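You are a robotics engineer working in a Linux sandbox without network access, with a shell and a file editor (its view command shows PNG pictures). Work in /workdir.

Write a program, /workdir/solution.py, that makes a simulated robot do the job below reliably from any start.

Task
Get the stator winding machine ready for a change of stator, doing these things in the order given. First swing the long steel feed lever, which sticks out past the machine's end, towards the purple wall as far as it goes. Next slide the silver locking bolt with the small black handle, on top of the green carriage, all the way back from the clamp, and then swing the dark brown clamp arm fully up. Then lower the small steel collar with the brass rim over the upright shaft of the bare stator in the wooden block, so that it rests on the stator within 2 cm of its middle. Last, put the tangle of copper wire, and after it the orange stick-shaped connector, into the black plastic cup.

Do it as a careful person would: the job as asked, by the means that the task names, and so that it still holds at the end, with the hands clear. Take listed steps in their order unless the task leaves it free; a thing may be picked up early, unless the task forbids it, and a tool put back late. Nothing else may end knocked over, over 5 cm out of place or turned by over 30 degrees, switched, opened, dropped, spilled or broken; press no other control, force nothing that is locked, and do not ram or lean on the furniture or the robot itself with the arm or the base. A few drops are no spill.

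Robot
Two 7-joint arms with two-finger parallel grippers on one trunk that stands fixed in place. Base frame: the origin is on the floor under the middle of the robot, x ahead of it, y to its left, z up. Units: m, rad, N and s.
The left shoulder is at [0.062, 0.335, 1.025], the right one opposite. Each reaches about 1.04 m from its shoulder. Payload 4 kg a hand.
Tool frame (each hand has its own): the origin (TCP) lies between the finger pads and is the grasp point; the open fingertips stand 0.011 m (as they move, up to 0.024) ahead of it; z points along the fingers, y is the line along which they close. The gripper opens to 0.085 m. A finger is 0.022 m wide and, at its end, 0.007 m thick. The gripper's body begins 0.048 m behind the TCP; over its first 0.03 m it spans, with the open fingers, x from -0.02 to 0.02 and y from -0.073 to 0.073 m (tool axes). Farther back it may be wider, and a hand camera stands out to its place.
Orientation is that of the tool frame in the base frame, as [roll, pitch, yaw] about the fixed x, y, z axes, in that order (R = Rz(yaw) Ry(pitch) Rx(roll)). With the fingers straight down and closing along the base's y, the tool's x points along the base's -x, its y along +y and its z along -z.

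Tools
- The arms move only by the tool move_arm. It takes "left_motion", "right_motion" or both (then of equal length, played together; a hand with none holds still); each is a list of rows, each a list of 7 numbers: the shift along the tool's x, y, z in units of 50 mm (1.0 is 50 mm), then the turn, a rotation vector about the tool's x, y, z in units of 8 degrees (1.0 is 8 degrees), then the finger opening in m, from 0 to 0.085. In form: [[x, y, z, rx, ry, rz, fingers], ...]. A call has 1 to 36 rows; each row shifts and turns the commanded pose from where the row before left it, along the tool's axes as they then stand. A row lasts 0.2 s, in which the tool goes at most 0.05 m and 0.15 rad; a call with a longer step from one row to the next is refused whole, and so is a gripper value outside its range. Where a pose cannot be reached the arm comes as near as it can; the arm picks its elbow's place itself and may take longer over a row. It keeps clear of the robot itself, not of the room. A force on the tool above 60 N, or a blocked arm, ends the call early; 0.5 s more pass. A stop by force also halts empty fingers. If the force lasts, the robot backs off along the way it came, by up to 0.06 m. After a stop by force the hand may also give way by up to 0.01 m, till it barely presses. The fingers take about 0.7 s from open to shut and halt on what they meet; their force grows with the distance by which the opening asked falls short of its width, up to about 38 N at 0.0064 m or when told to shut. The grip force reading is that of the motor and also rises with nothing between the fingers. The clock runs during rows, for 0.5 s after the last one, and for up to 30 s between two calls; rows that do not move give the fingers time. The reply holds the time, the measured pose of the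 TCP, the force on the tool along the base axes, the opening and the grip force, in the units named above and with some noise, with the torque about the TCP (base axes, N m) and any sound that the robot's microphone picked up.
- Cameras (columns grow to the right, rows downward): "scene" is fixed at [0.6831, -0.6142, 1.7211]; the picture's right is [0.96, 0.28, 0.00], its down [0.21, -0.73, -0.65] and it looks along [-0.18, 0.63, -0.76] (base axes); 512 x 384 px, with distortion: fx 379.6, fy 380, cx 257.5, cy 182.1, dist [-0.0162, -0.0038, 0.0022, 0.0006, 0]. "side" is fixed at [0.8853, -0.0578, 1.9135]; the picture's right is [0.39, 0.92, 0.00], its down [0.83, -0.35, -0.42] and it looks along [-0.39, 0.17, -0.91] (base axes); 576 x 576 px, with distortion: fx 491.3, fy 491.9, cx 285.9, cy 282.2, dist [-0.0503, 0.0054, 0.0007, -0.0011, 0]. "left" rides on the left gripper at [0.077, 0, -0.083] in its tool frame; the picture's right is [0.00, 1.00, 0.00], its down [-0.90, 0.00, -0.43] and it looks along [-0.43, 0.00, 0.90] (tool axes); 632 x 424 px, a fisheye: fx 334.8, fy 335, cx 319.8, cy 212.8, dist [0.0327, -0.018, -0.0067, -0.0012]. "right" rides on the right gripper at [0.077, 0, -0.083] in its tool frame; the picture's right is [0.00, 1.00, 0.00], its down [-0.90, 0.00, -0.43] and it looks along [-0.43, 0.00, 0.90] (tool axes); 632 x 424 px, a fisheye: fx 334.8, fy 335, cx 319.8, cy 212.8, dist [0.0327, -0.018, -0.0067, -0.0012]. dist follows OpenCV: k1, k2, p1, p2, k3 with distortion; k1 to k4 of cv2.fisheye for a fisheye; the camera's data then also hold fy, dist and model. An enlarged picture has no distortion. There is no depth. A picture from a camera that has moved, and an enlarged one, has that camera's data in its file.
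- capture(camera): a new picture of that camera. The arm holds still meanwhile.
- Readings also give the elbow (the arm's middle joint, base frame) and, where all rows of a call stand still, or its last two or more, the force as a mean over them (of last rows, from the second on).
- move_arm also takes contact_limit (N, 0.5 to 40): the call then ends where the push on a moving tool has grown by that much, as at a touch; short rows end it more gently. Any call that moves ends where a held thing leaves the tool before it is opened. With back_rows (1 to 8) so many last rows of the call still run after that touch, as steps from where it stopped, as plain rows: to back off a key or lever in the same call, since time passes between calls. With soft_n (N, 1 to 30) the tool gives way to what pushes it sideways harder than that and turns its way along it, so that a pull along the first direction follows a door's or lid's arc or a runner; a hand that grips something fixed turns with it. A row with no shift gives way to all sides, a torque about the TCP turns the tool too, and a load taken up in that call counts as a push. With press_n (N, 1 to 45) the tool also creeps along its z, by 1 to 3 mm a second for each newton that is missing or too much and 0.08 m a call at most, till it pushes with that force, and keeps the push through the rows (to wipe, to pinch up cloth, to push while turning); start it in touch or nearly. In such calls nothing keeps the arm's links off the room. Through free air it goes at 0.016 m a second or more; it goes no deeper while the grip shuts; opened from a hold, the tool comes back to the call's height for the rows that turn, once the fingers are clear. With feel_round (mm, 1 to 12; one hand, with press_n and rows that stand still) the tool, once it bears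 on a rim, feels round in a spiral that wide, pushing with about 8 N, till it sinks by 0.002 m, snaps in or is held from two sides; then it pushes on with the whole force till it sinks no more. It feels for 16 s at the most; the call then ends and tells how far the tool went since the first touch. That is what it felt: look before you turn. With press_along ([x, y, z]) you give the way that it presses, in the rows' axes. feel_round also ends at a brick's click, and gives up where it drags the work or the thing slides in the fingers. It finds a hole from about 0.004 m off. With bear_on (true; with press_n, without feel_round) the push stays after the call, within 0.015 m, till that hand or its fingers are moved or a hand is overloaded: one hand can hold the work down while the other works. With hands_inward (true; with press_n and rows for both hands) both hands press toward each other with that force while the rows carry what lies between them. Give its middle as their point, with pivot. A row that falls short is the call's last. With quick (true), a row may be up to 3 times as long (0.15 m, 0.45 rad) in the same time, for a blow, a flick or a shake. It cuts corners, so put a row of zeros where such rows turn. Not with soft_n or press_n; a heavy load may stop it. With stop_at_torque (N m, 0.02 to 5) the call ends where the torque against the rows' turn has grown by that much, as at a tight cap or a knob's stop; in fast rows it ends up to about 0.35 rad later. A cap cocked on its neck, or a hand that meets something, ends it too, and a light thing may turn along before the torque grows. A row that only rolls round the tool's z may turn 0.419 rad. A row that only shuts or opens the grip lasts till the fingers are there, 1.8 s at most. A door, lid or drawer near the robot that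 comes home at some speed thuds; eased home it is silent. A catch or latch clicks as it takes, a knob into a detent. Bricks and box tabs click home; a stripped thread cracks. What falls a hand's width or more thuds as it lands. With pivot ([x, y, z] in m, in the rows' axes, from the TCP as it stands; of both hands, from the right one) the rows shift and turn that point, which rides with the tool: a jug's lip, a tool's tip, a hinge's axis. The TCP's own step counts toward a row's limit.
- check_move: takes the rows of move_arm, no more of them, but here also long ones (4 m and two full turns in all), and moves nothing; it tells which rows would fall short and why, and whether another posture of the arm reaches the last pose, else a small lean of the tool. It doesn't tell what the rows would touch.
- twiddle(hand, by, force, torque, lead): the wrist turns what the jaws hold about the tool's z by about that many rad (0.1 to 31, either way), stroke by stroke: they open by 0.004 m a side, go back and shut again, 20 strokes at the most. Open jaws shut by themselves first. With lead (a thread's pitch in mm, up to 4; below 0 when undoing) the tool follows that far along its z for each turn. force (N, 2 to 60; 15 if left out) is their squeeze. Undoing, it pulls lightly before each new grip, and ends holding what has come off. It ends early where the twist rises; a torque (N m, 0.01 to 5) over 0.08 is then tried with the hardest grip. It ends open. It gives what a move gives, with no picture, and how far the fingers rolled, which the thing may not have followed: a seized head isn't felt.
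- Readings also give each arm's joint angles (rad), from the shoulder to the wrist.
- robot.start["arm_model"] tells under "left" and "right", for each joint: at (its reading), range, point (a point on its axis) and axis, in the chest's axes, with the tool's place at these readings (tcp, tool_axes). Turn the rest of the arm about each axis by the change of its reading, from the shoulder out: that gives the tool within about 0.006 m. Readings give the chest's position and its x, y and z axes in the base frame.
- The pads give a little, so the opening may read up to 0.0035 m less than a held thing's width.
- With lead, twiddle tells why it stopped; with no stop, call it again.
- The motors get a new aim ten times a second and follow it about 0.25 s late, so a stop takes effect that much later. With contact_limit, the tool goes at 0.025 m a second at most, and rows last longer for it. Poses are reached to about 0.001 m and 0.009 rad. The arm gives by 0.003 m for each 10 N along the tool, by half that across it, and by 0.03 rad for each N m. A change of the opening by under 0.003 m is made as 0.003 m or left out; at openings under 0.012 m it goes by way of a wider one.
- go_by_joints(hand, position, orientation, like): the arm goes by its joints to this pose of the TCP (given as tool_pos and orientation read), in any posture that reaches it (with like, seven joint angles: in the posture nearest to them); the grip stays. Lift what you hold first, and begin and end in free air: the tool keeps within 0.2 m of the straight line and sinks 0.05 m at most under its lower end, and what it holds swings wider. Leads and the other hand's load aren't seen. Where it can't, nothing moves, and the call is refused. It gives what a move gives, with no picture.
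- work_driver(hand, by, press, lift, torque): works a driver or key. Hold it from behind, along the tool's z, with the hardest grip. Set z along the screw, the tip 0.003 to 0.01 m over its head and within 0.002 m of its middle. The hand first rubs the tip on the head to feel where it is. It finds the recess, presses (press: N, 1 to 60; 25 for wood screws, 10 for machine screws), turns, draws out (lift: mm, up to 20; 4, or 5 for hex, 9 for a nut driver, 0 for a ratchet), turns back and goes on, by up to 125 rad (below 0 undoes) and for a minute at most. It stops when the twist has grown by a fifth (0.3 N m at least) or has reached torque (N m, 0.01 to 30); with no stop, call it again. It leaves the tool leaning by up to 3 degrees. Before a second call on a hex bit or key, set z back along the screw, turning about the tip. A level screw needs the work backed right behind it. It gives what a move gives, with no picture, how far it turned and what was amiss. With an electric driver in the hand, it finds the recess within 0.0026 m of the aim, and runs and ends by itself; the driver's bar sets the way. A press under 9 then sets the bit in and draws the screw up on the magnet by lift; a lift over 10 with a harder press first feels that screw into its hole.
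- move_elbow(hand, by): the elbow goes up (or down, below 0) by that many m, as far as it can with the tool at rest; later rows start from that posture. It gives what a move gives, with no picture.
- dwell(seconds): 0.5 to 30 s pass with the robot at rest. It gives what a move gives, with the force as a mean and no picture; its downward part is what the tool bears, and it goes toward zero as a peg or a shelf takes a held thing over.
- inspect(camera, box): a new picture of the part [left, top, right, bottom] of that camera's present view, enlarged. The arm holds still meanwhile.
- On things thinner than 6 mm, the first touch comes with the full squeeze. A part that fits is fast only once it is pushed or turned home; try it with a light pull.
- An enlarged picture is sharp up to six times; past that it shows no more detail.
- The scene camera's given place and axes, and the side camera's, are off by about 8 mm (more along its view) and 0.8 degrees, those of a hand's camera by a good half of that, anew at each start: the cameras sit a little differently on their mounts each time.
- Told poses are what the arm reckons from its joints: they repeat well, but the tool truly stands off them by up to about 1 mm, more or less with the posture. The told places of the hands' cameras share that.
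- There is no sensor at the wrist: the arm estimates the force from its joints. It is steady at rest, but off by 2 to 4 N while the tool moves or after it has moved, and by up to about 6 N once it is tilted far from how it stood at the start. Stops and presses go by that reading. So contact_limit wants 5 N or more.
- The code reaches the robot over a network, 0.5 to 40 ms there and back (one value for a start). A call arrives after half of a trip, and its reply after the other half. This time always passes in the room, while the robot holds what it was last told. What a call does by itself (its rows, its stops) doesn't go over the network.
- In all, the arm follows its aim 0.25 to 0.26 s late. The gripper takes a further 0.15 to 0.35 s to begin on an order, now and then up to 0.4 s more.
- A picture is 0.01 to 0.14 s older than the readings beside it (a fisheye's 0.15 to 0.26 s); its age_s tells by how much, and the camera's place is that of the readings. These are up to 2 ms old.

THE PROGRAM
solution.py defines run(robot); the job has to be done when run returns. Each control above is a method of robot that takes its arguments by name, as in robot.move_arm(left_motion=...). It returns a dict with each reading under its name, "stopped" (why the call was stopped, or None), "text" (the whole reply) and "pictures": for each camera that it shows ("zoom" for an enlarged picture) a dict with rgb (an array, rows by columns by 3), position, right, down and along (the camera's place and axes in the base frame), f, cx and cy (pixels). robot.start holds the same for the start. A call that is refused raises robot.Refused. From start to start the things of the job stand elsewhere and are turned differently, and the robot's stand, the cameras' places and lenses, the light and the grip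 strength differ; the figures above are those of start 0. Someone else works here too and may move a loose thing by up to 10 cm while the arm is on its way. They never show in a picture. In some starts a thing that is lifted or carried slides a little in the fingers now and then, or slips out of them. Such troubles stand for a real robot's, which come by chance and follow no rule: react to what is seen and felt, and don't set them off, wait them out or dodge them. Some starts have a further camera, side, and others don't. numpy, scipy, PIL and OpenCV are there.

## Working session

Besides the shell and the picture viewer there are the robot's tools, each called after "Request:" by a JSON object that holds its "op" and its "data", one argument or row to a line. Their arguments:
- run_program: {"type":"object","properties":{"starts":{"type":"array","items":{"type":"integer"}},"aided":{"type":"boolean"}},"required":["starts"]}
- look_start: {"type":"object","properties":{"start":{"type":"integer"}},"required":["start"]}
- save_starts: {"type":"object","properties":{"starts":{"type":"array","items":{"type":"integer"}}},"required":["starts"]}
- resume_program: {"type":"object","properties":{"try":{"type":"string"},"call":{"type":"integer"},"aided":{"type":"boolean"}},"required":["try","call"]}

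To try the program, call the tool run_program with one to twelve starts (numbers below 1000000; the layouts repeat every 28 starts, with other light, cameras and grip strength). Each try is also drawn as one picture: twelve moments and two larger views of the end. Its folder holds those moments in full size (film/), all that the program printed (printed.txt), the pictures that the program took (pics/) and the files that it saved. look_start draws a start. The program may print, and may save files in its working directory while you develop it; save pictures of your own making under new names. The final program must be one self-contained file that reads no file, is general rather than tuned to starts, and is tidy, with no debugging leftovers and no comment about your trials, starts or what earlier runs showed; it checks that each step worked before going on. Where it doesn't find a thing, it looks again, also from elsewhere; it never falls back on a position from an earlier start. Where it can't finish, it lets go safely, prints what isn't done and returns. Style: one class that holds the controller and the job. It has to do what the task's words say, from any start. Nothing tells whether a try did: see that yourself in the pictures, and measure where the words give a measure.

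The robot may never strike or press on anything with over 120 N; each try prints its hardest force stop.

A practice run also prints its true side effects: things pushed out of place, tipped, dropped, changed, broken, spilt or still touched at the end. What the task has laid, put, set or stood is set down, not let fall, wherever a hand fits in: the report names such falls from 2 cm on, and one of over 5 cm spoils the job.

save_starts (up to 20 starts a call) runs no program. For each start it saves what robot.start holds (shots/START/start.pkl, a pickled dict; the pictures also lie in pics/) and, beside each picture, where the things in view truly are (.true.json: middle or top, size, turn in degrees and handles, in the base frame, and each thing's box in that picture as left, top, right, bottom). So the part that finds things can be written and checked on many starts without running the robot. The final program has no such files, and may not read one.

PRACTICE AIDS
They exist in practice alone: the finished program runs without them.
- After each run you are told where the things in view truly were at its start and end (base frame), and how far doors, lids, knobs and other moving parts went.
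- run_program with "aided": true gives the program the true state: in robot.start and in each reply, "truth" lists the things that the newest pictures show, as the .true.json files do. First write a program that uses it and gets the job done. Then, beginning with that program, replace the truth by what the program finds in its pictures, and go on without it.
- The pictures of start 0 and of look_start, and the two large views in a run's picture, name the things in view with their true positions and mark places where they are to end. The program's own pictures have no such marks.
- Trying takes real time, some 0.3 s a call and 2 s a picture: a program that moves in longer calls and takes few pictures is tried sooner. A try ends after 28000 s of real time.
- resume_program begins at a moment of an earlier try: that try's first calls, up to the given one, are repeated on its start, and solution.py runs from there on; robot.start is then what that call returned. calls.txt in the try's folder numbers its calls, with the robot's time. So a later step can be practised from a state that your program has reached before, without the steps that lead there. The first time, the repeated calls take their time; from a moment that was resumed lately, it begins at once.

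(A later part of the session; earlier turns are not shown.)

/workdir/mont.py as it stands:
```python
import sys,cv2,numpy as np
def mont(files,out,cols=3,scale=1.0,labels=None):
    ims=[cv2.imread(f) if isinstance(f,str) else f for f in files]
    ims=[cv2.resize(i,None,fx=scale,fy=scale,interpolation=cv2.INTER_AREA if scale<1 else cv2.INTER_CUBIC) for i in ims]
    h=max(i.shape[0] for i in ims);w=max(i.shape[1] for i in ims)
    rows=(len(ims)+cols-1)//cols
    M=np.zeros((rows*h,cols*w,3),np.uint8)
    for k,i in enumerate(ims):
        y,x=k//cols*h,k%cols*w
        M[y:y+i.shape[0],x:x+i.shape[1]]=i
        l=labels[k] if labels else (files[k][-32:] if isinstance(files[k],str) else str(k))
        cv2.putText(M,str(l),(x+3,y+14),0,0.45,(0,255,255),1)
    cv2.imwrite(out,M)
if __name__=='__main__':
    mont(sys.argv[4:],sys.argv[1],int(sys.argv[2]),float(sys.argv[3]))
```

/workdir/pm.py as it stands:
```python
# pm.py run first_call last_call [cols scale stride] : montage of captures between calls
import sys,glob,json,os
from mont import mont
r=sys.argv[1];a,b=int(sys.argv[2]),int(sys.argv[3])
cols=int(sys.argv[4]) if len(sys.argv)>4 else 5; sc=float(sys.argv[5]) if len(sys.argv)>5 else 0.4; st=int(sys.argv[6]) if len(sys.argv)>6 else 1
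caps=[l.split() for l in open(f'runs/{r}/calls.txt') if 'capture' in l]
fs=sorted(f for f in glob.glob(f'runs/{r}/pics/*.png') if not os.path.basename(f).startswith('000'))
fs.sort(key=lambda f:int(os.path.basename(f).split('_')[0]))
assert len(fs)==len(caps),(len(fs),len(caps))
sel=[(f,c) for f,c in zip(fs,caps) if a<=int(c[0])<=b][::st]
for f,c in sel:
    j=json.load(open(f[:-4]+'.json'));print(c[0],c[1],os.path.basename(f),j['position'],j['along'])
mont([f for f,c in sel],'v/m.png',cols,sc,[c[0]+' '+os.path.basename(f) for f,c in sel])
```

```bash
cd /workdir && cat p_find.py p_move.py p_init.py
```

```text
    # ----- Finding -----

    def set_machine(self, x, y, heading):
        self.machine.origin, self.machine.axes = np.array([x, y, BED_HEIGHT]), turn(heading * UP)

    def guess_machine(self, views):
        """Place the machine roughly, by its green outline; tells how much of the green that explains."""
        pixels = grid(np.arange(10, 630, 14), np.arange(10, 420, 14))
        votes = np.hstack([likeness(tints_at(view, pixels[None])[0], "green") - 0.4 for view in views])
        rays = np.vstack([sight_lines(view, pixels) @ view.axes.T for view in views])
        eyes = np.repeat([view.place for view in views], len(pixels), 0)
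        eyes, rays, votes = (array[np.isfinite(votes)][::-(-len(views) // 2)] for array in (eyes, rays, votes))
        body = np.array([(BED[0][0], 1.2), BED[1], (-BED_HEIGHT, 0.0)]).T

        def score(options, _=None):
            axes = turn(options[:, 2:] * UP)
            starts = (eyes - (options * [1, 1, 0] + BED_HEIGHT * UP)[:, None]) @ axes
            cuts = (body[:, None, None] - starts) / (rays @ axes)
            return (np.maximum(cuts.min(0).max(-1), 0) < cuts.max(0).min(-1)) @ votes

        options = grid(np.arange(0.3, 1.1, 0.15), np.arange(-0.6, 0.7, 0.15), np.radians(np.arange(-90, 91, 15)))
        options = np.array([climb(score, start, (0.08, 0.08, 0.15), range(5))
                            for start in options[np.argsort(-score(options))[:4]]])
        self.set_machine(*options[np.argmax(score(options))])
        return score(options).max() / (np.maximum(votes, 0).sum() + 50)

    def fit_machine(self, views, shape, span):
        """Place the machine so that a shape (machine frame) fits the views; tells how well it does."""
        def score(options, reach):
            return showing(views, shape, options * [1, 1, 0] + BED_HEIGHT * UP,
                           turn(options[:, 2:] * UP), reach).mean(0)

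        steps, now = np.array([0.008, 0.008, 0.025]), [*self.machine.origin[:2], bearing(self.machine.axes[:, 0])]
        options = now + grid(*[range(-span, span + 1)] * 3) * steps
        best = climb(score, options[np.argmax(score(options, 10))], steps / 2, (6, 3, 2, 1.2, 1.2))
        self.set_machine(*best)
        return score(best[None], 1.2)[0]

    def calibrate(self, hand, views):
        """Add views to those that tell how a hand's camera sits, place them all anew, and return the new ones."""
        album, pairs = self.albums[hand]
        for view in views:
            pairs += [(other, view, *matches(other, view)) for other in album
                      if np.linalg.norm(other.place - view.place) > 0.02]
            album.append(view)
        self.mount[hand] = fit_mount(album, pairs)
        return views

    def survey(self):
        """Find the machine, calibrate the hand cameras on it, and find what lies on it."""
        overview = [view for hand in HANDS for view in self.calibrate(hand, [self.view_in(self.state, hand)])]
        for heading in (None, 0.0, 0.6, -0.6):
            for hand in HANDS if heading is not None else ():
                self.move(hand, [pose_of(self.arms[hand].shoulder + [0.35, 0, 0.3], leaning(heading, 0.6))])
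                overview.append(self.snap(hand))
            if self.guess_machine(overview) < 0.35:
                continue
            for hand in HANDS:
                self.change_posture(hand, self.rest_pose(hand), ELBOW_UP) or self.rest(hand)
            for hand, spot in zip(HANDS, ((0.14, 0.16, 0.04), (-0.02, 0.07, 0.1))):
                self.survey_views += self.calibrate(hand, self.look(hand, self.to_base(spot), 5))
            if self.fit_machine(self.survey_views, bed_shape() + lever_shape(LEVER_IN), 3) > 0.25:
                break
            self.rest("right")
        else:
            raise RuntimeError("the machine can't be made out")
        self.machine.lever = self.read_part(self.survey_views, "lever")[0]
        self.take_stock(THINGS[:2])

    def take_stock(self, names):
        """Place the machine and some loose things by the survey's views, as the cameras are now known to sit."""
        self.fit_machine(self.survey_views, bed_shape() + lever_shape(self.read_part(self.survey_views, "lever")[0]), 1)
        for name in names:
            self.find(self.survey_views, name, (0.0,))
        for name in THINGS[:2]:
            self.whereabouts(name)

    def read_part(self, views, name):
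        """The setting at which a moving part of the machine shows best, and how well it shows."""
        part = PARTS[name]
        scores = [showing(views, part.shape_at(setting), self.machine.origin[None], self.machine.axes[None], 3).mean()
                  for setting in part.settings]
        return part.settings[np.argmax(scores)], max(scores)

    def look_at_part(self, name):
        """Look how a moving part of the machine stands, and return the pictures."""
        part, views = PARTS[name], []
        for distances in ((0.22, 0.26), (0.3, 0.34), (0.18, 0.2)):
            views += self.calibrate(part.hand, self.look(part.hand, self.to_base(part.spot), 2, distances))
            setting, quality = self.read_part(views, name)
            if quality > 0.22:
                break
        setattr(self.machine, name, setting)
        return views

    def fit_thing(self, views, kind, near, span):
        """The best fit of a kind of loose thing within some span of a place, at the height of that place."""
        known, cameras = KINDS[kind], np.array([view.place for view in views])
        clear = list(itertools.compress(views, self.in_sight(cameras, near[None])[:, 0]))
        views = clear if len(clear) > 1 else views

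        def score(options, reach, shape=known.shape):
            return better_half(showing(views, shape, options[:, :3], turn(options[:, 3:] * UP), reach))

        step = 0.002 + 0.1 * known.size
        offsets = np.arange(-(span // step), span // step + 1) * step
        options = grid(near[0] + offsets, near[1] + offsets, near[2:], known.headings)
        coarse = step * views[0].focal[0] / np.mean([np.linalg.norm(view.place - near) for view in views]) + 2
        steps = np.array([step / 2, step / 2, 0, 0.12 * (len(known.headings) > 1)])
        best = climb(score, options[np.argmax(score(options, coarse))], steps, (0.7 * coarse, 3, 2, 2))
        quality = score(best[None], 0.5 * coarse)[0] / known.enough
        if known.detail:
            turns, shifts = known.variants.T
            options = best + np.column_stack([np.outer(shifts, level(best[3])), turns])
            best = options[np.argmax(score(options, 2, known.detail) - 4 * np.abs(shifts))]
        return SimpleNamespace(kind=kind, place=best[:3], heading=best[3], quality=quality)

    def paint_spots(self, views, kind, support, count):
        """Places over the bed, at the level of a support, where the views agree on a thing's paint."""
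        known, step = KINDS[kind], 0.003
        u, v = np.meshgrid(*[np.arange(low - 0.02, high + 0.02, step) for low, high in BED])
        points = self.to_base(np.stack([u, v, np.full_like(u, support + known.paint_height)], -1))
        paints = np.nan_to_num([likeness(tints_at(view, project(view, points)), known.paint) for view in views])
        paint = (paints.mean(0) + better_half(paints)) / 2
        blur = known.size / step
        blobs = ndimage.gaussian_filter(paint, blur) - ndimage.gaussian_filter(paint, 2 * blur)
        peaks = blobs == ndimage.maximum_filter(blobs, 5)
        return points[peaks][np.argsort(-blobs[peaks])[:count]] + (known.middle - known.paint_height) * UP

    def find(self, views, name, supports):
        """Find a loose thing anywhere over the bed, at the level of one of some supports; tells whether it did."""
        for kind in filter(lambda kind: kind.endswith(name), KINDS):
            fits = [self.fit_thing(views, kind, spot, 0.8 * KINDS[kind].size) for support in supports
                    for spot in self.paint_spots(views, kind, support, 8 if name in BODIES else 3)]
            fits = [fit for fit in fits if self.convinces(name, fit)]
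            if fits:
                self.things[name] = max(fits, key=lambda fit: fit.quality)
                return True
        return False

    def convinces(self, name, fit):
        """Whether a fit is good enough, something would bear the thing there, and nothing else be there."""
        if name not in BODIES:
            return fit.quality > 1
        if self.in_cup(fit.place):
            return fit.quality > 0.8
        others = [thing.place for other, thing in self.things.items() if other != name and other in BODIES]
        room, drop = self.free_space(fit.place - np.outer([0, KINDS[fit.kind].middle], UP), (name,))
        half_hidden = (name == "connector" and fit.place[2] < BED_HEIGHT + 0.01
                       and np.linalg.norm((fit.place - self.lost_at.get(name, np.inf))[:2]) < 0.12)
        return (fit.quality > (0.6 if half_hidden else 1) and room > -0.003 and drop < 0.006
                and all(np.linalg.norm(fit.place - other) > 0.024 for other in others))

    def in_cup(self, place):
        cup = self.things.get("cup")
        return bool(cup and np.linalg.norm((place - cup.place)[:2]) < CUP_FOOT_RADIUS
                    and place[2] < cup.place[2] + CUP_HEIGHT)

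    def search(self, views, name):
        """Find a loose thing in views, on the bed or else on something; tells whether it did."""
        return self.find(views, name, (0.0,)) or name in BODIES and self.find(views, name, OFF_THE_BED)

    def whereabouts(self, name):
        """A loose thing's place and heading. If they aren't known it is looked for, first where it last was,
        and a small thing is then looked at closely."""
        rounds = [(self.to_base(spot), 0.09) for spot in ((0.17, 0.17, 0.02), (-0.03, 0.09, 0.02), (0.2, -0.03, 0.02))]
        if name in self.lost_at:
            last_place = self.lost_at[name] * [1, 1, 0] + (BED_HEIGHT + 0.012) * UP
            rounds[:0] = [(last_place, 0.09), (last_place, 0.015)]
        views = []
        for (spot, spread), hand in itertools.product(rounds, HANDS):
            if name not in self.things:
                views = views[-4:] + self.look(hand, spot, 4, (0.25, 0.32), spread)
                if self.search(views, name) and name in BODIES:
                    close_views = self.look(hand, self.things.pop(name).place, 3, (0.2, 0.25), 0.015)
                    self.search(close_views + views, name)
        if name not in self.things:
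            raise RuntimeError(f"the {name} can't be found")
        self.first_seen.setdefault(name, self.things[name].place)
        return self.things[name]

    def forget(self, name):
        self.lost_at[name] = self.things.pop(name).place

    def confirm(self, view, name):
        """Bring a loose thing's place up to date from one picture, or forget it if it isn't there."""
        fit = self.fit_thing([view], self.things[name].kind, self.things[name].place, 0.012)
        flipped = name in BODIES and np.cos(fit.heading - self.things[name].heading) < 0
        if fit.quality < 0.75 or flipped and fit.kind == "fallen collar":
            self.forget(name)
            return False
        fit.heading += flipped * np.pi
        self.things[name] = fit
        return True

    def fit_rings(self, views, shape, near, steps):
        """The place near another at which a small round shape fits views best, and how well it does."""
        def score(options, reach):
            return showing(views, shape, options, np.tile(np.eye(3), (len(options), 1, 1)), reach).mean(0)

        options = near + grid(*[range(-4, 5) if step else (0,) for step in steps]) * [0.0015, 0.0015, 0.003]
        best = climb(score, options[np.argmax(score(options, 5))], steps, (3, 2, 1.2, 1.2))
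        return best, score(best[None], 2)[0]

    # ----- Moving -----

    def measured(self, hand):
        axes = Rotation.from_euler("xyz", self.state[f"{hand}_orientation"]).as_matrix()
        pose = pose_of(np.array(self.state[f"{hand}_tool_pos"]), axes)
        out = bearing(pose[:3] - self.arms[hand].shoulder)
        pose[5] = out + wrap(pose[5] - out)
        return pose

    def move(self, hand, stops, step=0.035, pushing=False, **options):
        """Take a hand through poses, and tell whether nothing stopped it. With pushing, the next
        move starts from the pose asked for and not from the one reached."""
        path = between([self.aim[hand], *stops], step, 0.44 if options.get("quick") else 0.1)
        axes = axes_of(path)
        shifts = np.einsum("ni,nij->nj", np.diff(path[:, :3], axis=0), axes[:-1])
        turns = Rotation.from_matrix(np.swapaxes(axes[:-1], 1, 2) @ axes[1:]).as_rotvec()
        rows = np.column_stack([shifts / ROW_SHIFT, turns / ROW_TURN, np.full(len(shifts), self.grip[hand])])
        for part in np.array_split(rows, -(-len(rows) // MOST_ROWS)):
            self.state = self.robot.move_arm(**{f"{hand}_motion": part.tolist()}, **options)
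            if self.state["stopped"]:
                break
        reached = self.measured(hand)
        arrived = not self.state["stopped"] and (pushing or np.linalg.norm((reached - path[-1]) * POSE_WEIGHTS) < 0.008)
        self.aim[hand] = path[-1] if pushing and arrived else reached
        return arrived

    def change_posture(self, hand, goal, posture):
        """Take a hand to a pose by its joints, with the arm as near to a posture as may be.
        The hand swings wide in that, so it is done only from high over the bed."""
        if self.aim[hand][2] < BED_HEIGHT + 0.27:
            return False
        try:
            self.state = self.robot.go_by_joints(
                hand=hand, position=goal[:3].tolist(), like=posture,
                orientation=Rotation.from_matrix(axes_of(goal)).as_euler("xyz").tolist())
        except self.robot.Refused:
            return False
        self.aim[hand] = self.measured(hand)
        return not self.state["stopped"]

    def fingers(self, hand, opening):
        """Set the fingers and tell the opening that they come to."""
        self.grip[hand] = float(np.clip(opening, 0, FULL_OPEN))
        self.state = self.robot.move_arm(**{f"{hand}_motion": [[0] * 6 + [self.grip[hand]]] * 3})
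        return self.state[f"{hand}_opening"]

    def bulk(self, hand):
        """A hand's opening, and its load as balls."""
        return (self.held.width, self.held.balls) if self.held and self.held.hand == hand else (self.grip[hand], None)

    def travel(self, hand, goal, spare=()):
        """Take a hand to a pose through free air."""
        opening, load = self.bulk(hand)
        stops = self.route(hand, goal, opening, spare, load)
        return stops is not None and self.move(hand, stops, step=0.035 if load is None else 0.025)

    def back_out(self, hand, way):
        """Take a hand from somewhere on a way to its last pose."""
        gaps = [rod_distance(self.aim[hand][:3], *leg, 0) for leg in zip(way[:, :3], way[1:, :3])]
        self.move(hand, way[np.argmin(gaps) + 1:], step=0.015)

    def rest_pose(self, hand):
        """A pose high up and as far to the side as the room allows."""
        shoulder = self.arms[hand].shoulder
        outward = np.sign(shoulder[1]) * np.radians(np.arange(20, -21, -5))
        poses = pose_of(shoulder + 0.45 * level(outward) + 0.18 * UP, leaning(outward, 0.15))
        return poses[np.argmax(np.minimum(self.clearance(poses, FULL_OPEN), 0.07))]

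    def wound_up(self, hand):
        """Whether an arm's wrist has come near to its limits, or has gone over to its other side."""
        twist, bend, roll = self.state[f"{hand}_joint angles"][4:]
        return abs(twist) > 2.2 or bend < 0.1 or abs(roll) > 2.9

    def rest(self, hand):
        """Take a hand out of the way, and give its arm the usual posture."""
        goal = self.rest_pose(hand)
        if np.linalg.norm(self.aim[hand][:3] - goal[:3]) > 0.01:
            self.travel(hand, goal)
        if self.wound_up(hand):
            self.change_posture(hand, goal, ELBOW_UP)

    def get_ready(self, hand):
        """Take the other hand out of this one's way, and unwind this one."""
        self.rest(HANDS[1 - HANDS.index(hand)])
        if self.wound_up(hand):
            self.rest(hand)

    # ----- Looking -----

    def view_in(self, reply, hand):
        view = view_of(reply["pictures"][hand], self.measured(hand), self.state[f"{hand}_opening"])
        seat_view(view, self.mount[hand])
        return view

    def snap(self, hand):
        """A settled picture from a hand's camera."""
        self.state = self.robot.dwell(seconds=0.5)
        return self.view_in(self.robot.capture(camera=hand), hand)

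    def vantages(self, hand, target, count, distances, spread):
        """Well spread poses from which a hand's camera has a clear sight of a point or, with a spread,
        of all the places that far around it."""
        out = bearing(target - self.arms[hand].shoulder)
        swing, tilts = (75, (10, 30, 50, 65, 80)) if spread else (45, (10, 25, 40, 55))
        heading, tilt, spin, distance = grid(out + np.radians(np.arange(-swing, swing + 1, 15)), np.radians(tilts),
                                             np.radians([-50, 0, 50]), distances).T
        axes = leaning(heading, tilt, spin)
        poses = pose_of(target - distance[:, None] * (axes @ CLEAR_SIGHT) - axes @ CAMERA_PLACE, axes)
        poses = poses[self.reach(hand, poses) > 0.01]
        poses = poses[self.clearance(poses, self.grip[hand]) > 0.03]
        if not len(poses):
            return []
        cameras = poses[:, :3] + axes_of(poses) @ CAMERA_PLACE
        places = target + spread * grid(np.linspace(-1, 1, 7), np.linspace(-1, 1, 7), (0,)) if spread else target[None]
        sights = self.in_sight(cameras, places)
        marks = np.column_stack([unit(cameras - target), 0.5 * poses[:, 5]])
        cost = 2 * np.linalg.norm(cameras - target, axis=1)
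        wanted = 1.0 * (self.edge_margin(places) > 0)
        liking, chosen = -np.linalg.norm(marks - marks.mean(0), axis=1), []
        while len(chosen) < count:
            news = sights @ wanted
            chosen.append(np.argmax(liking - cost + 2 * news / (news.max() + 1e-9)))
            wanted[sights[chosen[-1]]] *= 0.3
            cost[chosen[-1]] = np.inf
            liking = np.linalg.norm(marks[:, None] - marks[chosen], axis=-1).min(1)
        return min(itertools.permutations(poses[np.unique(chosen)]),
                   key=lambda way: np.linalg.norm(np.diff([self.aim[hand], *way], axis=0) * POSE_WEIGHTS, axis=1).sum())

    def look(self, hand, target, count, distances=(0.3, 0.36, 0.42), spread=0.0):
        """Pictures of a point from several sides."""
        self.get_ready(hand)
        poses = self.vantages(hand, target, count, distances, spread)
        return [self.snap(hand) for pose in poses if self.travel(hand, pose)] or [self.snap(hand)]


class StatorChange:
    """The robot's controller and the job."""

    def __init__(self, robot):
        self.robot = robot
        self.state = robot.start
        self.arms = {hand: self.read_arm(hand) for hand in HANDS}
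        self.aim = {hand: self.measured(hand) for hand in HANDS}
        self.grip = dict.fromkeys(HANDS, FULL_OPEN)
        self.mount = {hand: np.zeros(6) for hand in HANDS}
        self.albums = {hand: ([], []) for hand in HANDS}
        self.survey_views = []
        self.machine = SimpleNamespace(origin=None, axes=None, lever=LEVER_IN, bolt=0.0, clamp=CLAMP_DOWN)
        self.things = {}
        self.first_seen = {}
        self.lost_at = {}
        self.shunned = []
        self.held = None

    def read_arm(self, hand):
        model = self.state["arm_model"][hand]
        joints = np.array(model["point"])
        upper, fore, wrist = np.linalg.norm(np.diff([*joints[1::2], model["tcp"]], axis=0), axis=1)
        return SimpleNamespace(shoulder=joints[1] + self.state["chest position"], upper=upper, fore=fore,
                               wrist=wrist, bend_limit=model["range"][5][1])
```

```bash
cd /workdir && cat p_head.py
```

```text
"""Make the stator winding machine ready for a change of stator.

The hand cameras calibrate themselves from a few overlapping pictures, a model of the
machine is fitted to those pictures, and every move is planned against that model.

Machine frame: the origin lies on the machine's bed under the feed lever's pivot, u runs
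along the push rod towards the carriage, v away from the purple wall, and w up.
A hand's pose is six numbers: the TCP (base frame), the lean of the fingers from straight
down (a heading times an angle), and the heading of the side that carries the camera.
"""
import functools
import itertools
from types import SimpleNamespace

import cv2
import numpy as np
from scipy import ndimage, special
from scipy.spatial.transform import Rotation

HANDS = ("left", "right")
UP = np.array([0.0, 0.0, 1.0])
FINGERS_DOWN = np.diag([1.0, -1.0, -1.0])
CAMERA_PLACE = np.array([0.077, 0.0, -0.083])
CLEAR_SIGHT = np.array([-0.28, 0.0, 0.96])
MOUNT_SPREAD = np.repeat([0.004, 0.008], 3)
FULL_OPEN = 0.085
ROW_SHIFT, ROW_TURN, MOST_ROWS = 0.05, np.radians(8), 36
ROOMY, RUN_UP = 0.007, 0.005
TURNING_PACES = ((0, 0, 0, 0, 1), (0, 1, 1, 1, 1), (0, 0, 0, 0.7, 1), (0, 0.3, 1, 1, 1))
POSE_WEIGHTS = np.array([1, 1, 1, 0.3, 0.3, 0.3])
ELBOW_UP = [0.0, 0.25, 0.0, 1.1, 0.0, 1.6, 0.0]
ELBOW_OUT = [-1.1, 1.3, -1.55, 1.7, -0.55, 0.2, 0.5]

# The machine's dimensions, in the machine frame.
BED_HEIGHT = 0.85
BED = ((-0.11, 0.45), (-0.213, 0.281))
LEVER_HEIGHT, LEVER_GRIP, LEVER_LENGTH, LEVER_WIDTH = 0.082, 0.26, 0.30, 0.022
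LEVER_IN, LEVER_OUT = np.radians([152.0, 208.0])
LEVER_PLATE = np.array([(-0.0723, 0.021), (0.0058, -0.0243), (0.0485, 0.066), (0.031, 0.079), (-0.0615, 0.047)])
BOLT_PEG, BOLT_TRAVEL, BOLT_GUIDE_TOP = np.array([0.2335, 0.1075, 0.21]), 0.055, 0.197
CLAMP_HINGE, CLAMP_RADIUS = np.array([0.291, 0.146, 0.168]), 0.0485
CLAMP_DOWN, CLAMP_UP, CLAMP_CATCH = np.radians([8.3, 123.3, 24.0])
PEG_WIDTH = 0.012
FIXED_BLOCKS = (
    ((-0.098, 0.165), (-0.105, 0.024), (0.0, 0.068)),  # lever pedestal
    ((-0.048, -0.019), (0.053, 0.097), (0.04, 0.07)),  # yoke
    ((0.085, 0.133), (0.05, 0.10), (0.0, 0.082)),  # push rod guide
    ((0.21, 0.45), (0.005, 0.145), (0.0, 0.024)),  # rails
    ((0.225, 0.35), (0.03, 0.116), (0.0, 0.165)),  # carriage
    ((0.238, 0.262), (0.097, 0.118), (0.0, BOLT_GUIDE_TOP)),  # bolt post
    ((0.295, 0.33), (0.11, 0.162), (0.0, 0.135)),  # bracket
    ((0.207, 0.385), (0.169, 0.191), (0.0, 0.007)),  # spanner
    ((0.275, 0.38), (0.2, 0.268), (0.0, 0.007)),  # rod rest
    ((0.281, 0.36), (0.21, 0.241), (0.0, 0.04)),
    ((0.312, 0.332), (0.24, 0.263), (0.0, 0.018)),
    ((0.39, 0.5), (0.22, 0.25), (0.0, 0.06)),  # foot of the guard
    ((0.45, 1.2), (-0.12, 0.15), (0.0, 0.29)),  # wire guides and flyer
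    ((0.48, 1.2), (-0.15, 0.32), (-0.3, 0.48)),  # guard and controls
    ((0.55, 1.2), (0.62, 1.2), (-0.85, 0.2)),  # cabinet
    ((0.03, 0.33), (-0.21, -0.115), (0.0, 0.28)),  # varnish bottles
    ((0.07, 0.15), (-0.1, -0.02), (0.0, 0.11)),  # bearings
    ((0.295, 0.335), (-0.08, -0.04), (0.0, 0.14)),  # oil bottle
    ((-1.0, 1.5), (-0.5, -0.27), (-0.85, 1.5)),  # wall
)
FIXED_RODS = (
    ((-0.02, 0.075, 0.055), (0.24, 0.075, 0.055), 0.01),  # push rod
    ((0.246, 0.226, 0.033), (0.372, 0.226, 0.033), 0.005),  # rod on its rest
    ((0.41, 0.235, 0.03), (0.46, 0.14, 0.25), 0.012),  # wire guide
)

# The loose things.
THINGS = ("stator", "cup", "collar", "connector", "wire")
STAND_SIZE = np.array([0.16, 0.12, 0.10])
STATOR_RADIUS, STATOR_FACE, HUB_TOP, SHAFT_TOP, SHAFT_RADIUS = 0.076, 0.118, 0.129, 0.204, 0.0075
COLLAR_HEIGHT, COLLAR_RADIUS, RIM_RADIUS, RIM_HEIGHT = 0.030, 0.0125, 0.017, 0.006
COLLAR_PLAY = 0.00035
CUP_HEIGHT, CUP_RADIUS, CUP_FOOT_RADIUS, CUP_FLOOR = 0.04, 0.046, 0.038, 0.004
WIRE_SIZE = np.array([0.032, 0.022, 0.011])
CONNECTOR_RADIUS = 0.0065
IN_CUP = (0.005, 0.011, 0.017, 0.024)
OFF_THE_BED = IN_CUP + (0.068, 0.087, STAND_SIZE[2], STATOR_FACE + 0.003)
FALLEN_TILT = np.radians(100.6)

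# The small things: as three balls in a row about the middle that the cameras find; their width and length;
# the number of sides from which they are gripped; the hand's best tilt; and the bounds of a grip that lifts
# them and of a pinch that only slides them: the turn from such a side, the tilt, how high the pads end
# over the support, and how far ahead of the middle. Some can be dragged under the shut fingertips: their
# back is the height at which these bear, and how far ahead of the middle.
BODIES = {
    "collar": SimpleNamespace(
        balls=(-0.001, 0, 0.002), radius=0.016, width=0.025, length=None, sides=2, tilt=0.62,
        grip=[(-1.6, 1.6), (0.0, 1.4), (0.008, 0.018), (-0.004, 0.002)],
        pinch=[(-1.6, 1.6), (-0.6, 1.4), (0.008, 0.024), (-0.007, 0.007)], back=None),
    "fallen collar": SimpleNamespace(
        balls=(0.003, 0.009, 0.012), radius=0.015, width=0.034, length=0.02, sides=1, tilt=-0.4,
        grip=[(-0.1, 0.1), (-0.8, 0.15), (0.002, 0.006), (0.02, 0.023)],
        pinch=None, back=(0.0275, (0.011, 0.014))),
    "wire": SimpleNamespace(
        balls=(-0.009, 0, 0.009), radius=0.007, width=0.022, length=0.032, sides=4, tilt=0.15,
        grip=[(-0.4, 0.4), (-0.4, 1.4), (0.0015, 0.004), (-0.004, 0.004)],
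        pinch=None, back=(0.0105, (-0.002, 0.002))),
    "connector": SimpleNamespace(
        balls=(-0.033, -0.005, 0.022), radius=0.0065, width=0.013, length=0.022, sides=2, tilt=0.2,
        grip=[(-0.25, 0.25), (-0.4, 1.45), (0.0015, 0.004), (-0.024, 0.024)],
        pinch=[(-0.8, 0.8), (-0.4, 1.45), (0.0015, 0.004), (-0.03, 0.02)], back=None),
}
PLAY_BOUNDS, RETREAT_BOUNDS = (0.006, 0.011), [(-1, 1)] * 3

# Colours as log(red / green), log(green / blue) and log brightness: the middle and the spread.
MACHINE_GREEN = np.array([-0.28, 0.39, 4.75])
PAINTS = {
    "green": ((-0.3, 0.32, 4.8), (0.24, 0.35, 3.0)),
    "brass": ((0.15, 0.45, 4.7), (0.13, 0.17, 1.3)),
    "orange": ((0.53, 0.46, 5.2), (0.16, 0.2, 1.2)),
    "copper": ((0.35, 0.26, 5.1), (0.18, 0.18, 0.8)),
    "brown": ((0.32, 0.19, 4.4), (0.16, 0.16, 1.1)),
    "black": ((0.02, 0.0, 3.4), (0.13, 0.14, 0.85)),
    "white": ((0.03, 0.0, 5.3), (0.13, 0.14, 0.7)),
    "steel": ((0.02, -0.01, 4.5), (0.14, 0.14, 2.2)),
}


def unit(vector):
    return vector / (np.linalg.norm(vector, axis=-1, keepdims=True) + 1e-12)


def wrap(angle):
    return (angle + np.pi) % (2 * np.pi) - np.pi


def level(heading):
    """Level unit vectors with these headings."""
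    return np.stack([np.cos(heading), np.sin(heading), np.zeros_like(heading)], -1)


def bearing(vector):
    return np.arctan2(vector[..., 1], vector[..., 0])


def turn(rotvec):
    """Rotation matrices of rotation vectors, for any leading shape."""
    rotvec = np.asarray(rotvec, float)
    return Rotation.from_rotvec(rotvec.reshape(-1, 3)).as_matrix().reshape(rotvec.shape + (3,))


def grid(*axes):
    """All combinations of the values given for each column."""
    return np.array(list(itertools.product(*axes)), float)


def axes_of(pose):
    """The tool axes (as columns) of poses."""
    swing = np.stack([pose[..., 4], -pose[..., 3], np.zeros(pose.shape[:-1])], -1)
    return turn(swing) @ turn(pose[..., 5:6] * UP) @ FINGERS_DOWN


def pose_of(place, axes):
    """Poses from TCP places and tool axes."""
    along = axes[..., 2]
    lean = unit(along[..., :2]) * np.arccos(np.clip(-along[..., 2:], -1, 1))
    pose = np.zeros(np.broadcast_shapes(np.shape(place)[:-1], along.shape[:-1]) + (6,))
    pose[..., :3], pose[..., 3:5] = place, lean
    rest = FINGERS_DOWN @ np.swapaxes(axes_of(pose), -1, -2) @ axes
    pose[..., 5] = bearing(rest[..., 0])
    return pose


def carried(pose, point):
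    """Where a point of the tool frame is at a pose."""
    return pose[:3] + axes_of(pose) @ point


def leaning(heading, tilt, spin=0.0):
    """Tool axes with the fingers tilted towards a heading; without spin the camera is on top."""
    heading, tilt, spin = np.broadcast_arrays(heading, tilt, spin)
    return (turn(heading[..., None] * UP) @ turn(tilt[..., None] * [0, -1, 0])
            @ FINGERS_DOWN @ turn(spin[..., None] * UP))


def shifted(pose, shift):
    return pose + np.concatenate([shift, np.zeros_like(shift)], -1)


def between(poses, step=0.015, angle=0.1):
    """A path through poses, filled in with short steps."""
    path = [poses[0]]
    for start, end in zip(poses, poses[1:]):
        change = end - start
        count = max(np.linalg.norm(change[:3]) / step, np.linalg.norm(change[3:]) / angle)
        path.extend(np.linspace(start, end, int(count) + 2)[1:])


def finger_tip(opening):
    """How far the fingertips stand ahead of the TCP at an opening."""
    return -0.033 + np.sqrt(0.0575 ** 2 - (opening / 2 - 0.0055) ** 2)


def hand_balls(opening, fineness=1):
    """The hand as balls in the tool frame: x, y, z and radius. The fingertips come first."""
    half, tip = opening / 2, finger_tip(opening)
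    crank = np.arccos((half - 0.0055) / 0.0575) - 0.99
    knuckle = np.array([half + 0.0257, tip - 0.051])
    links = (((half + 0.0037, tip - 0.0037), (half + 0.0037, tip - 0.02), 3, (-0.0073, 0.0073), 0.0042),
             ((half + 0.006, tip - 0.025), (half + 0.0074, tip - 0.036), 2, (-0.007, 0.007), 0.006),
             ((half + 0.014, tip - 0.046), knuckle, 2, (-0.007, 0.007), 0.0075),
             ((0.0306 + 0.0317 * np.cos(crank), -0.0835 + 0.0317 * np.sin(crank)), knuckle, 4, (-0.007, 0.007), 0.0075),
             ((half + 0.0077, tip - 0.0445), (0.0132, -0.0775), 6, (-0.013, 0, 0.013), 0.007))
    balls = [(x, side * y, z, radius) for start, end, count, across, radius in links
             for y, z in np.linspace(start, end, count * fineness) for side in (-1, 1) for x in across]
    balls += [(0, y, -0.08, 0.021) for y in (-0.025, 0, 0.025)]
    balls += [(0, 0, z, 0.043) for z in (-0.11, -0.135)]
    balls += [(0, 0, z, 0.05) for z in np.arange(-0.17, -0.33, -0.035)]
    balls += [(0.083, 0, -0.096, 0.024), (0.055, 0, -0.11, 0.02)]
    balls += [(0.058, y, -0.157, 0.025) for y in (-0.028, 0, 0.028)]
    return np.array(balls)


HAND_BALLS = np.array([hand_balls(millimetres / 1000) for millimetres in range(90)])


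def pad_stance(axes, width, floor, top):
    """Where the TCP stands, from a point on a support, if the pads come down to a floor over the
    support and what lies of them under a thing's top is centred on the point."""
    pad = grid(np.linspace(-0.011, 0.011, 12), (0,), finger_tip(width) - np.linspace(0, 0.037, 19))
    pad = pad @ np.swapaxes(axes, 1, 2)
    rise = floor - pad[..., 2].min(1)
    touching = (pad[..., 2] + rise[:, None] < top)[..., None]
    return rise[:, None] * UP - (pad * touching).sum(1) / touching.sum(1) * [1, 1, 0]


def bearing_stance(axes):
    """Where the TCP stands, from the point on which the lowest part of the shut fingertips bears."""
    corners = grid((-0.011, 0.011), (-0.007, 0.007), (finger_tip(0.0),)) @ np.swapaxes(axes, 1, 2)
    return -(corners * special.softmax(-corners[..., 2:] / 0.0003, axis=1)).sum(1)


def pushing_stance(axes, opening, course):
    """Where the TCP stands, from the point of a support at which the fingertips push a low thing
    along a course; and how widely their touch spreads."""
    x, side, thickness, back = grid(np.linspace(-0.011, 0.011, 5), (-1, 1), (0, 0.007), np.linspace(0, 0.024, 7)).T
    opening = opening[:, None]
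    tips = np.stack(np.broadcast_arrays(x, side * (opening / 2 + thickness), finger_tip(opening) - back), -1)
    tips = tips @ np.swapaxes(axes, 1, 2)
    floor = tips[..., 2].min(1, keepdims=True) - 0.0015
    lead = tips @ course - 5 * want(floor + 0.0075, tips[..., 2])
    shares = special.softmax(lead / 0.001, axis=1)[..., None]
    touch = (tips[..., :2] * shares).sum(1)
    return -np.hstack([touch, floor]), np.sqrt(((tips[..., :2] - touch[:, None]) ** 2 * shares).sum((1, 2)))


def retreating(heading, tilt, *bends):
    """The shifts along ways out of grips, and the cost of their being odd. They go back along the fingers
    in two legs, but for three bends from -1 to 1: up in the first leg, and up and aside in the second."""
    bends = np.array(bends) * np.abs(bends)
    rises = np.clip(np.pi / 2 - tilt + 1.3 * bends[:2], 0.05, 1.9)
    legs = np.sin(rises)[..., None] * UP - np.cos(rises)[..., None] * level(np.array([heading, heading + bends[2]]))
    shifts = np.array([[0, 15, 30, 30, 30], [0, 0, 0, 25, 55]]).T @ np.swapaxes(legs, 0, 1) / 1000
    return shifts, 0.001 * (np.abs(rises - np.pi / 2 + 0.3 * tilt).sum(0) + np.abs(bends[2]))


def want(value, enough):
    """By how much values fall short."""
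    return np.maximum(enough - value, 0)


def cramp(gap):
    """The cost of small gaps."""
    return want(gap, ROOMY) + 2 * want(gap, 0.002)


def evolve(cost, bounds):
    """The numbers within bounds that cost least. Many climbers start, and the worse ones drop out;
    cost is told for each try what it has to beat."""
    dice, (low, high), brood = np.random.default_rng(0), np.transpose(bounds), 48 * min(len(bounds), 8)
    best = dice.uniform(low, high, (5 * brood, len(bounds)))
    costs = cost(best, 0.1)
    for count, spread in zip(np.repeat([24, 12, 6, 3, 1], 3), np.geomspace(0.15, 0.01, 15)):
        keep = np.argsort(costs)[:count]
        steps = dice.standard_normal((count, brood // count, len(bounds)))
        steps *= dice.random(steps.shape) < 0.5
        steps[:, 0] = 0
        tries = np.clip(best[keep, None] + spread * (high - low) * steps, low, high)
        costs = cost(np.vstack(tries), np.repeat(costs[keep] + 1e-9, brood // count)).reshape(count, -1)
        best, costs = tries[np.arange(count), costs.argmin(1)], costs.min(1)
    return best[0]


def cheapest(plans):
    return min(filter(None, plans), key=lambda plan: plan.cost, default=None)


def repeats(poses, others):
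    """How many of some other poses each pose comes close to."""
    return sum(np.linalg.norm((poses - other) * POSE_WEIGHTS, axis=1) < 0.05 for other in others)


def seen_from(points, place, heading):
    """Many points in a level frame, stored so that distances from them are quick to reckon."""
    return (turn(-heading * UP).astype(np.float32) @ (points - np.float32(place)).T).T


def solid_distance(*outs):
    """Distance from a solid, of points that lie out of it by so much in each of its dimensions."""
    return np.sqrt(sum(np.maximum(out, 0) ** 2 for out in outs)) + np.minimum(functools.reduce(np.maximum, outs), 0)


def beyond(values, low, high):
    return np.maximum(float(low) - values, values - float(high))


def block_distance(points, bounds):
    return solid_distance(*(beyond(points[..., axis], *limits) for axis, limits in enumerate(bounds)))


def plate_distance(points, corners, heights):
    """Distance from a level plate whose corners run anticlockwise."""
    outward = unit(np.roll(corners, -1, 0) - corners) @ [[0, -1], [1, 0]]
    outs = (x * points[..., 0] + y * points[..., 1] - edge
            for x, y, edge in np.column_stack([outward, (corners * outward).sum(1)]).tolist())
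    return solid_distance(functools.reduce(np.maximum, outs), beyond(points[..., 2], *heights))


def rod_distance(points, start, end, radius):
    offsets, span = points - np.asarray(start, points.dtype), np.subtract(end, start, dtype=points.dtype)
    share = np.clip(offsets @ span / (span @ span), 0, 1)
    return np.sqrt(sum((offsets[..., axis] - share * span[axis]) ** 2 for axis in range(3))) - radius


def drum_distance(points, foot, height, radii, wall=None):
    """Distance from an upright drum with radii at its foot and its top, or from its wall."""
    x, y, rise = np.moveaxis(points - np.asarray(foot, points.dtype), -1, 0)
    out = np.sqrt(x * x + y * y) - radii[0] - (radii[1] - radii[0]) * np.clip(rise / float(height), 0, 1)
    return solid_distance(np.abs(out) - wall / 2 if wall else out, beyond(rise, 0, height))


def clamp_peg(angle):
    """The grip on the clamp's peg (machine frame) at angles of the clamp."""
    return CLAMP_HINGE + CLAMP_RADIUS * np.stack([np.cos(angle), np.zeros_like(angle), np.sin(angle)], -1)
```

```bash
cd /workdir && awk '$1>=55 && $1<=125' runs/061_start151/calls.txt | cut -c1-150; ls runs/061_start151 runs/061_start151/film; cat runs/061_start151/printed.txt
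```

```text
55 130.3 s move_arm
56 132.1 s move_arm
57 134.8 s move_arm
58 136.4 s move_arm
59 137.9 s move_arm
60 141.1 s move_arm
61 143.5 s move_arm
62 144.6 s move_arm
63 146.5 s move_arm
64 147.5 s dwell
65 147.6 s capture
66 151.7 s move_arm
67 152.8 s dwell
68 152.8 s capture
69 161.0 s move_arm
70 164.5 s go_by_joints
71 167.2 s move_arm
72 168.3 s move_arm
73 171.3 s move_arm
74 173.5 s move_arm
75 175.1 s move_arm
76 180.2 s move_arm
77 182.2 s move_arm
78 183.2 s move_arm
79 185.0 s move_arm
80 192.1 s go_by_joints
81 195.6 s move_arm
82 196.6 s dwell
83 196.6 s capture
84 200.8 s move_arm
85 201.8 s dwell
86 201.8 s capture
87 213.7 s move_arm
88 217.8 s move_arm
89 218.8 s dwell
90 218.8 s capture
91 220.4 s move_arm
92 223.1 s move_arm
93 224.2 s dwell
94 224.2 s capture
95 226.0 s move_arm
96 227.5 s move_arm
97 229.4 s move_arm
98 230.4 s dwell
99 232.3 s move_arm
100 236.5 s move_arm
101 237.6 s dwell
102 237.6 s capture
103 242.8 s move_arm
104 243.8 s dwell
105 243.8 s capture
106 247.4 s move_arm
107 248.4 s dwell
108 248.4 s capture
109 251.4 s move_arm
110 252.4 s dwell
111 252.4 s capture
112 258.6 s move_arm
113 259.6 s dwell
114 259.6 s capture
115 262.4 s move_arm
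116 263.4 s dwell
117 263.4 s capture
118 269.0 s move_arm
119 270.0 s dwell
120 270.0 s capture
121 290.4 s move_arm
122 296.9 s move_arm
123 297.9 s dwell
124 298.0 s capture
125 299.6 s move_arm
runs/061_start151:
calls.txt
film
film.png
pics
printed.txt
solution.py

runs/061_start151/film:
00_0s.png
01_47s.png
02_79s.png
03_126s.png
04_182s.png
05_290s.png
06_389s.png
07_567s.png
08_776s.png
09_1015s.png
10_1129s.png
11_1311s.png
Stopped: the cup can't be found. Not done: put the wire in the cup; put the connector in the cup.
```

```bash
cd /workdir && python3 pm.py 061_start151 88 106 2 0.9
```

```text
90 218.8 114_left.png [0.6761, 0.0926, 1.0838] [0.0139, -0.005, -0.9999]
94 224.2 118_left.png [0.6835, 0.0923, 1.0288] [0.0141, -0.0047, -0.9999]
102 237.6 127_left.png [0.5247, 0.1289, 1.1575] [0.3279, -0.2114, -0.9207]
105 243.8 131_left.png [0.665, 0.0869, 1.1092] [-0.1699, 0.204, -0.9641]
```

View /workdir/v/m.png

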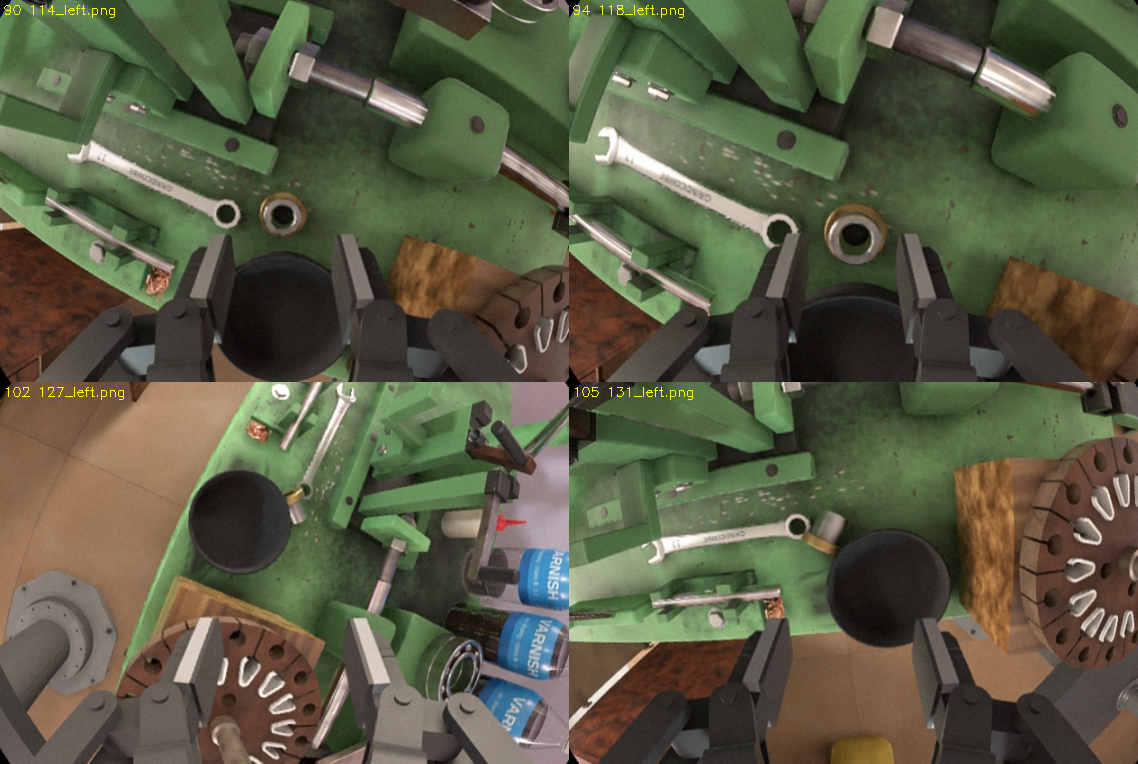

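```bash
cd /workdir && awk '$1>=120 && $1<=300' runs/061_start151/calls.txt | awk '{printf "%s:%s:%s  ", $1,$2,substr($4,1,3)} END {print ""}'; python3 pm.py 061_start151 120 290 6 0.42 1
```

```text
120:270.0:cap  121:290.4:mov  122:296.9:mov  123:297.9:dwe  124:298.0:cap  125:299.6:mov  126:302.3:mov  127:303.3:dwe  128:303.4:cap  129:305.2:mov  130:306.0:mov  131:306.7:mov  132:309.3:mov  133:310.4:mov  134:312.7:mov  135:313.9:mov  136:314.9:dwe  137:315.0:cap  138:319.1:mov  139:320.1:dwe  140:320.2:cap  141:324.8:mov  142:325.9:dwe  143:325.9:cap  144:331.6:mov  145:332.7:dwe  146:332.7:cap  147:340.7:mov  148:343.7:mov  149:344.7:dwe  150:344.7:cap  151:347.5:mov  152:348.5:dwe  153:348.5:cap  154:352.3:mov  155:353.3:dwe  156:353.4:cap  157:388.9:mov  158:391.1:mov  159:393.9:mov  160:426.4:mov  161:442.5:go_  162:444.0:mov  163:447.0:mov  164:448.0:dwe  165:448.1:cap  166:449.6:mov  167:452.3:mov  168:453.4:dwe  169:453.4:cap  170:455.9:mov  171:458.2:mov  172:460.6:mov  173:461.6:dwe  174:461.7:cap  175:464.6:mov  176:465.6:dwe  177:465.7:cap  178:468.4:mov  179:469.4:dwe  180:469.5:cap  181:473.6:mov  182:474.6:dwe  183:474.6:cap  184:479.6:mov  185:480.6:dwe  186:480.7:cap  187:483.4:mov  188:484.4:dwe  189:484.5:cap  190:490.4:mov  191:491.5:dwe  192:491.5:cap  193:505.4:mov  194:512.8:mov  195:513.8:dwe  196:513.9:cap  197:515.3:mov  198:518.0:mov  199:519.1:dwe  200:519.1:cap  201:520.7:mov  202:523.9:mov  203:524.9:dwe  204:524.9:cap  205:527.9:mov  206:528.9:dwe  207:528.9:cap  208:532.1:mov  209:533.1:dwe  210:533.1:cap  211:536.7:mov  212:537.7:dwe  213:537.8:cap  214:546.9:mov  215:547.9:dwe  216:547.9:cap  217:549.5:mov  218:550.5:dwe  219:550.5:cap  220:552.9:mov  221:553.9:dwe  222:553.9:cap  223:567.0:mov  224:569.5:mov  225:570.5:dwe  226:570.6:cap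  227:580.7:mov  228:582.6:mov  229:583.6:dwe  230:583.7:cap  231:584.9:mov  232:588.3:mov  233:589.3:dwe  234:589.4:cap  235:591.1:mov  236:597.1:mov  237:599.0:mov  238:600.0:dwe  239:603.6:mov  240:607.7:mov  241:609.2:mov  242:610.6:mov  243:614.7:mov  244:615.7:dwe  245:615.8:cap  246:620.3:mov  247:621.3:dwe  248:621.3:cap  249:623.3:mov  250:624.3:dwe  251:624.3:cap  252:629.4:mov  253:630.5:dwe  254:630.5:cap  255:634.2:mov  256:635.2:dwe  257:635.2:cap  258:638.5:mov  259:639.5:dwe  260:639.6:cap  261:641.9:mov  262:643.0:dwe  263:643.0:cap  264:649.6:mov  265:651.2:mov  266:655.9:mov  267:657.0:dwe  268:657.0:cap  269:658.2:mov  270:660.9:mov  271:661.9:dwe  272:661.9:cap  273:663.6:mov  274:669.6:mov  275:671.9:mov  276:672.9:dwe  277:677.0:mov  278:678.1:dwe  279:678.1:cap  280:679.2:mov  281:680.3:dwe  282:680.3:cap  283:681.5:dwe  284:682.5:mov  285:684.4:mov  286:686.0:mov  287:686.7:mov  288:687.7:mov  289:689.2:mov  290:690.1:mov  291:691.0:mov  292:692.6:mov  293:693.4:mov  294:694.3:mov  295:695.9:mov  296:696.8:mov  297:697.8:mov  298:699.4:mov  299:700.1:mov  300:701.0:mov  
120 270.0 147_left.png [0.6158, 0.1673, 1.1112] [0.2128, -0.28, -0.9361]
124 298.0 152_left.png [0.6865, 0.1061, 1.0941] [-0.0405, 0.0246, -0.9989]
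128 303.4 156_left.png [0.6902, 0.1019, 1.0406] [-0.042, 0.0248, -0.9988]
137 315.0 166_left.png [0.6065, 0.2041, 1.1043] [0.0599, -0.0461, -0.9972]
140 320.2 169_left.png [0.4498, 0.1881, 1.1041] [0.5783, -0.186, -0.7943]
143 325.9 173_left.png [0.5892, 0.3987, 0.9473] [0.1342, -0.8945, -0.4265]
146 332.7 176_left.png [0.5898, 0.1703, 1.1747] [0.331, 0.115, -0.9366]
150 344.7 182_left.png [0.6196, 0.1925, 1.062] [0.066, -0.0429, -0.9969]
153 348.5 185_left.png [0.6071, 0.3477, 0.9363] [0.1283, -0.8958, -0.4255]
156 353.4 188_left.png [0.5018, 0.2678, 0.9354] [0.8205, -0.373, -0.4333]
165 448.1 200_left.png [0.7432, 0.2451, 1.0448] [-0.3738, -0.0178, -0.9273]
169 453.4 205_left.png [0.7439, 0.2282, 0.9931] [-0.3736, -0.0213, -0.9273]
174 461.7 210_left.png [0.5856, 0.1835, 1.105] [0.0699, -0.0275, -0.9972]
177 465.7 213_left.png [0.6164, 0.1173, 1.1061] [0.07, 0.3368, -0.9389]
180 469.5 216_left.png [0.5729, 0.1623, 1.1744] [0.3366, 0.1151, -0.9346]
183 474.6 220_left.png [0.5893, 0.3827, 0.9728] [0.1911, -0.7922, -0.5796]
186 480.7 223_left.png [0.6114, 0.2032, 1.0613] [0.0498, -0.0588, -0.997]
189 484.5 226_left.png [0.5924, 0.3495, 0.9357] [0.1226, -0.894, -0.431]
192 491.5 229_left.png [0.6157, 0.201, 1.0621] [0.1451, -0.3166, -0.9374]
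196 513.9 234_left.png [0.6594, 0.1038, 1.0559] [-0.075, 0.2792, -0.9573]
200 519.1 238_left.png [0.6589, 0.1019, 1.0018] [-0.068, 0.2773, -0.9584]
204 524.9 242_left.png [0.5884, 0.3872, 0.9724] [0.2004, -0.7893, -0.5803]
207 528.9 245_left.png [0.6019, 0.2132, 1.1037] [0.0551, -0.0585, -0.9967]
210 533.1 249_left.png [0.6476, 0.0459, 1.1564] [-0.1729, 0.3544, -0.9189]
213 537.8 252_left.png [0.5223, 0.1467, 1.1565] [0.3779, -0.088, -0.9217]
216 547.9 255_left.png [0.5215, 0.2777, 0.9362] [-0.0583, -0.9026, -0.4265]
219 550.5 258_left.png [0.5723, 0.2506, 0.9815] [-0.3025, -0.713, -0.6326]
222 553.9 261_left.png [0.5269, 0.2778, 1.0307] [0.0333, -0.6391, -0.7684]
226 570.6 266_left.png [0.6506, 0.1042, 1.0565] [-0.0257, 0.2873, -0.9575]
230 583.7 270_left.png [0.6608, 0.0765, 1.0373] [-0.1188, 0.4868, -0.8654]
234 589.4 274_left.png [0.6613, 0.0776, 0.9856] [-0.1165, 0.4777, -0.8708]
245 615.8 286_left.png [0.5387, 0.262, 1.0044] [0.5831, -0.5154, -0.628]
248 621.3 289_left.png [0.6175, 0.1358, 1.1028] [0.0623, -0.042, -0.9972]
251 624.3 292_left.png [0.653, 0.2653, 1.0507] [-0.0933, -0.6072, -0.789]
254 630.5 296_left.png [0.543, 0.1229, 1.1573] [0.3273, -0.2157, -0.92]
257 635.2 299_left.png [0.6881, 0.1534, 1.1096] [-0.2291, -0.2671, -0.9361]
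260 639.6 302_left.png [0.6342, 0.3081, 1.0075] [-0.0087, -0.7729, -0.6345]
263 643.0 305_left.png [0.6372, 0.1433, 1.0598] [0.0451, -0.0683, -0.9966]
268 657.0 310_right.png [0.682, 0.1001, 1.0823] [0.0003, -0.0026, -1.0]
272 661.9 314_right.png [0.6893, 0.0986, 1.0291] [0.0005, -0.0027, -1.0]
279 678.1 322_right.png [0.5217, -0.0231, 1.2237] [-0.0077, -0.0056, -1.0]
282 680.3 325_right.png [0.4895, 0.0211, 1.2237] [-0.0104, -0.0027, -1.0]
```

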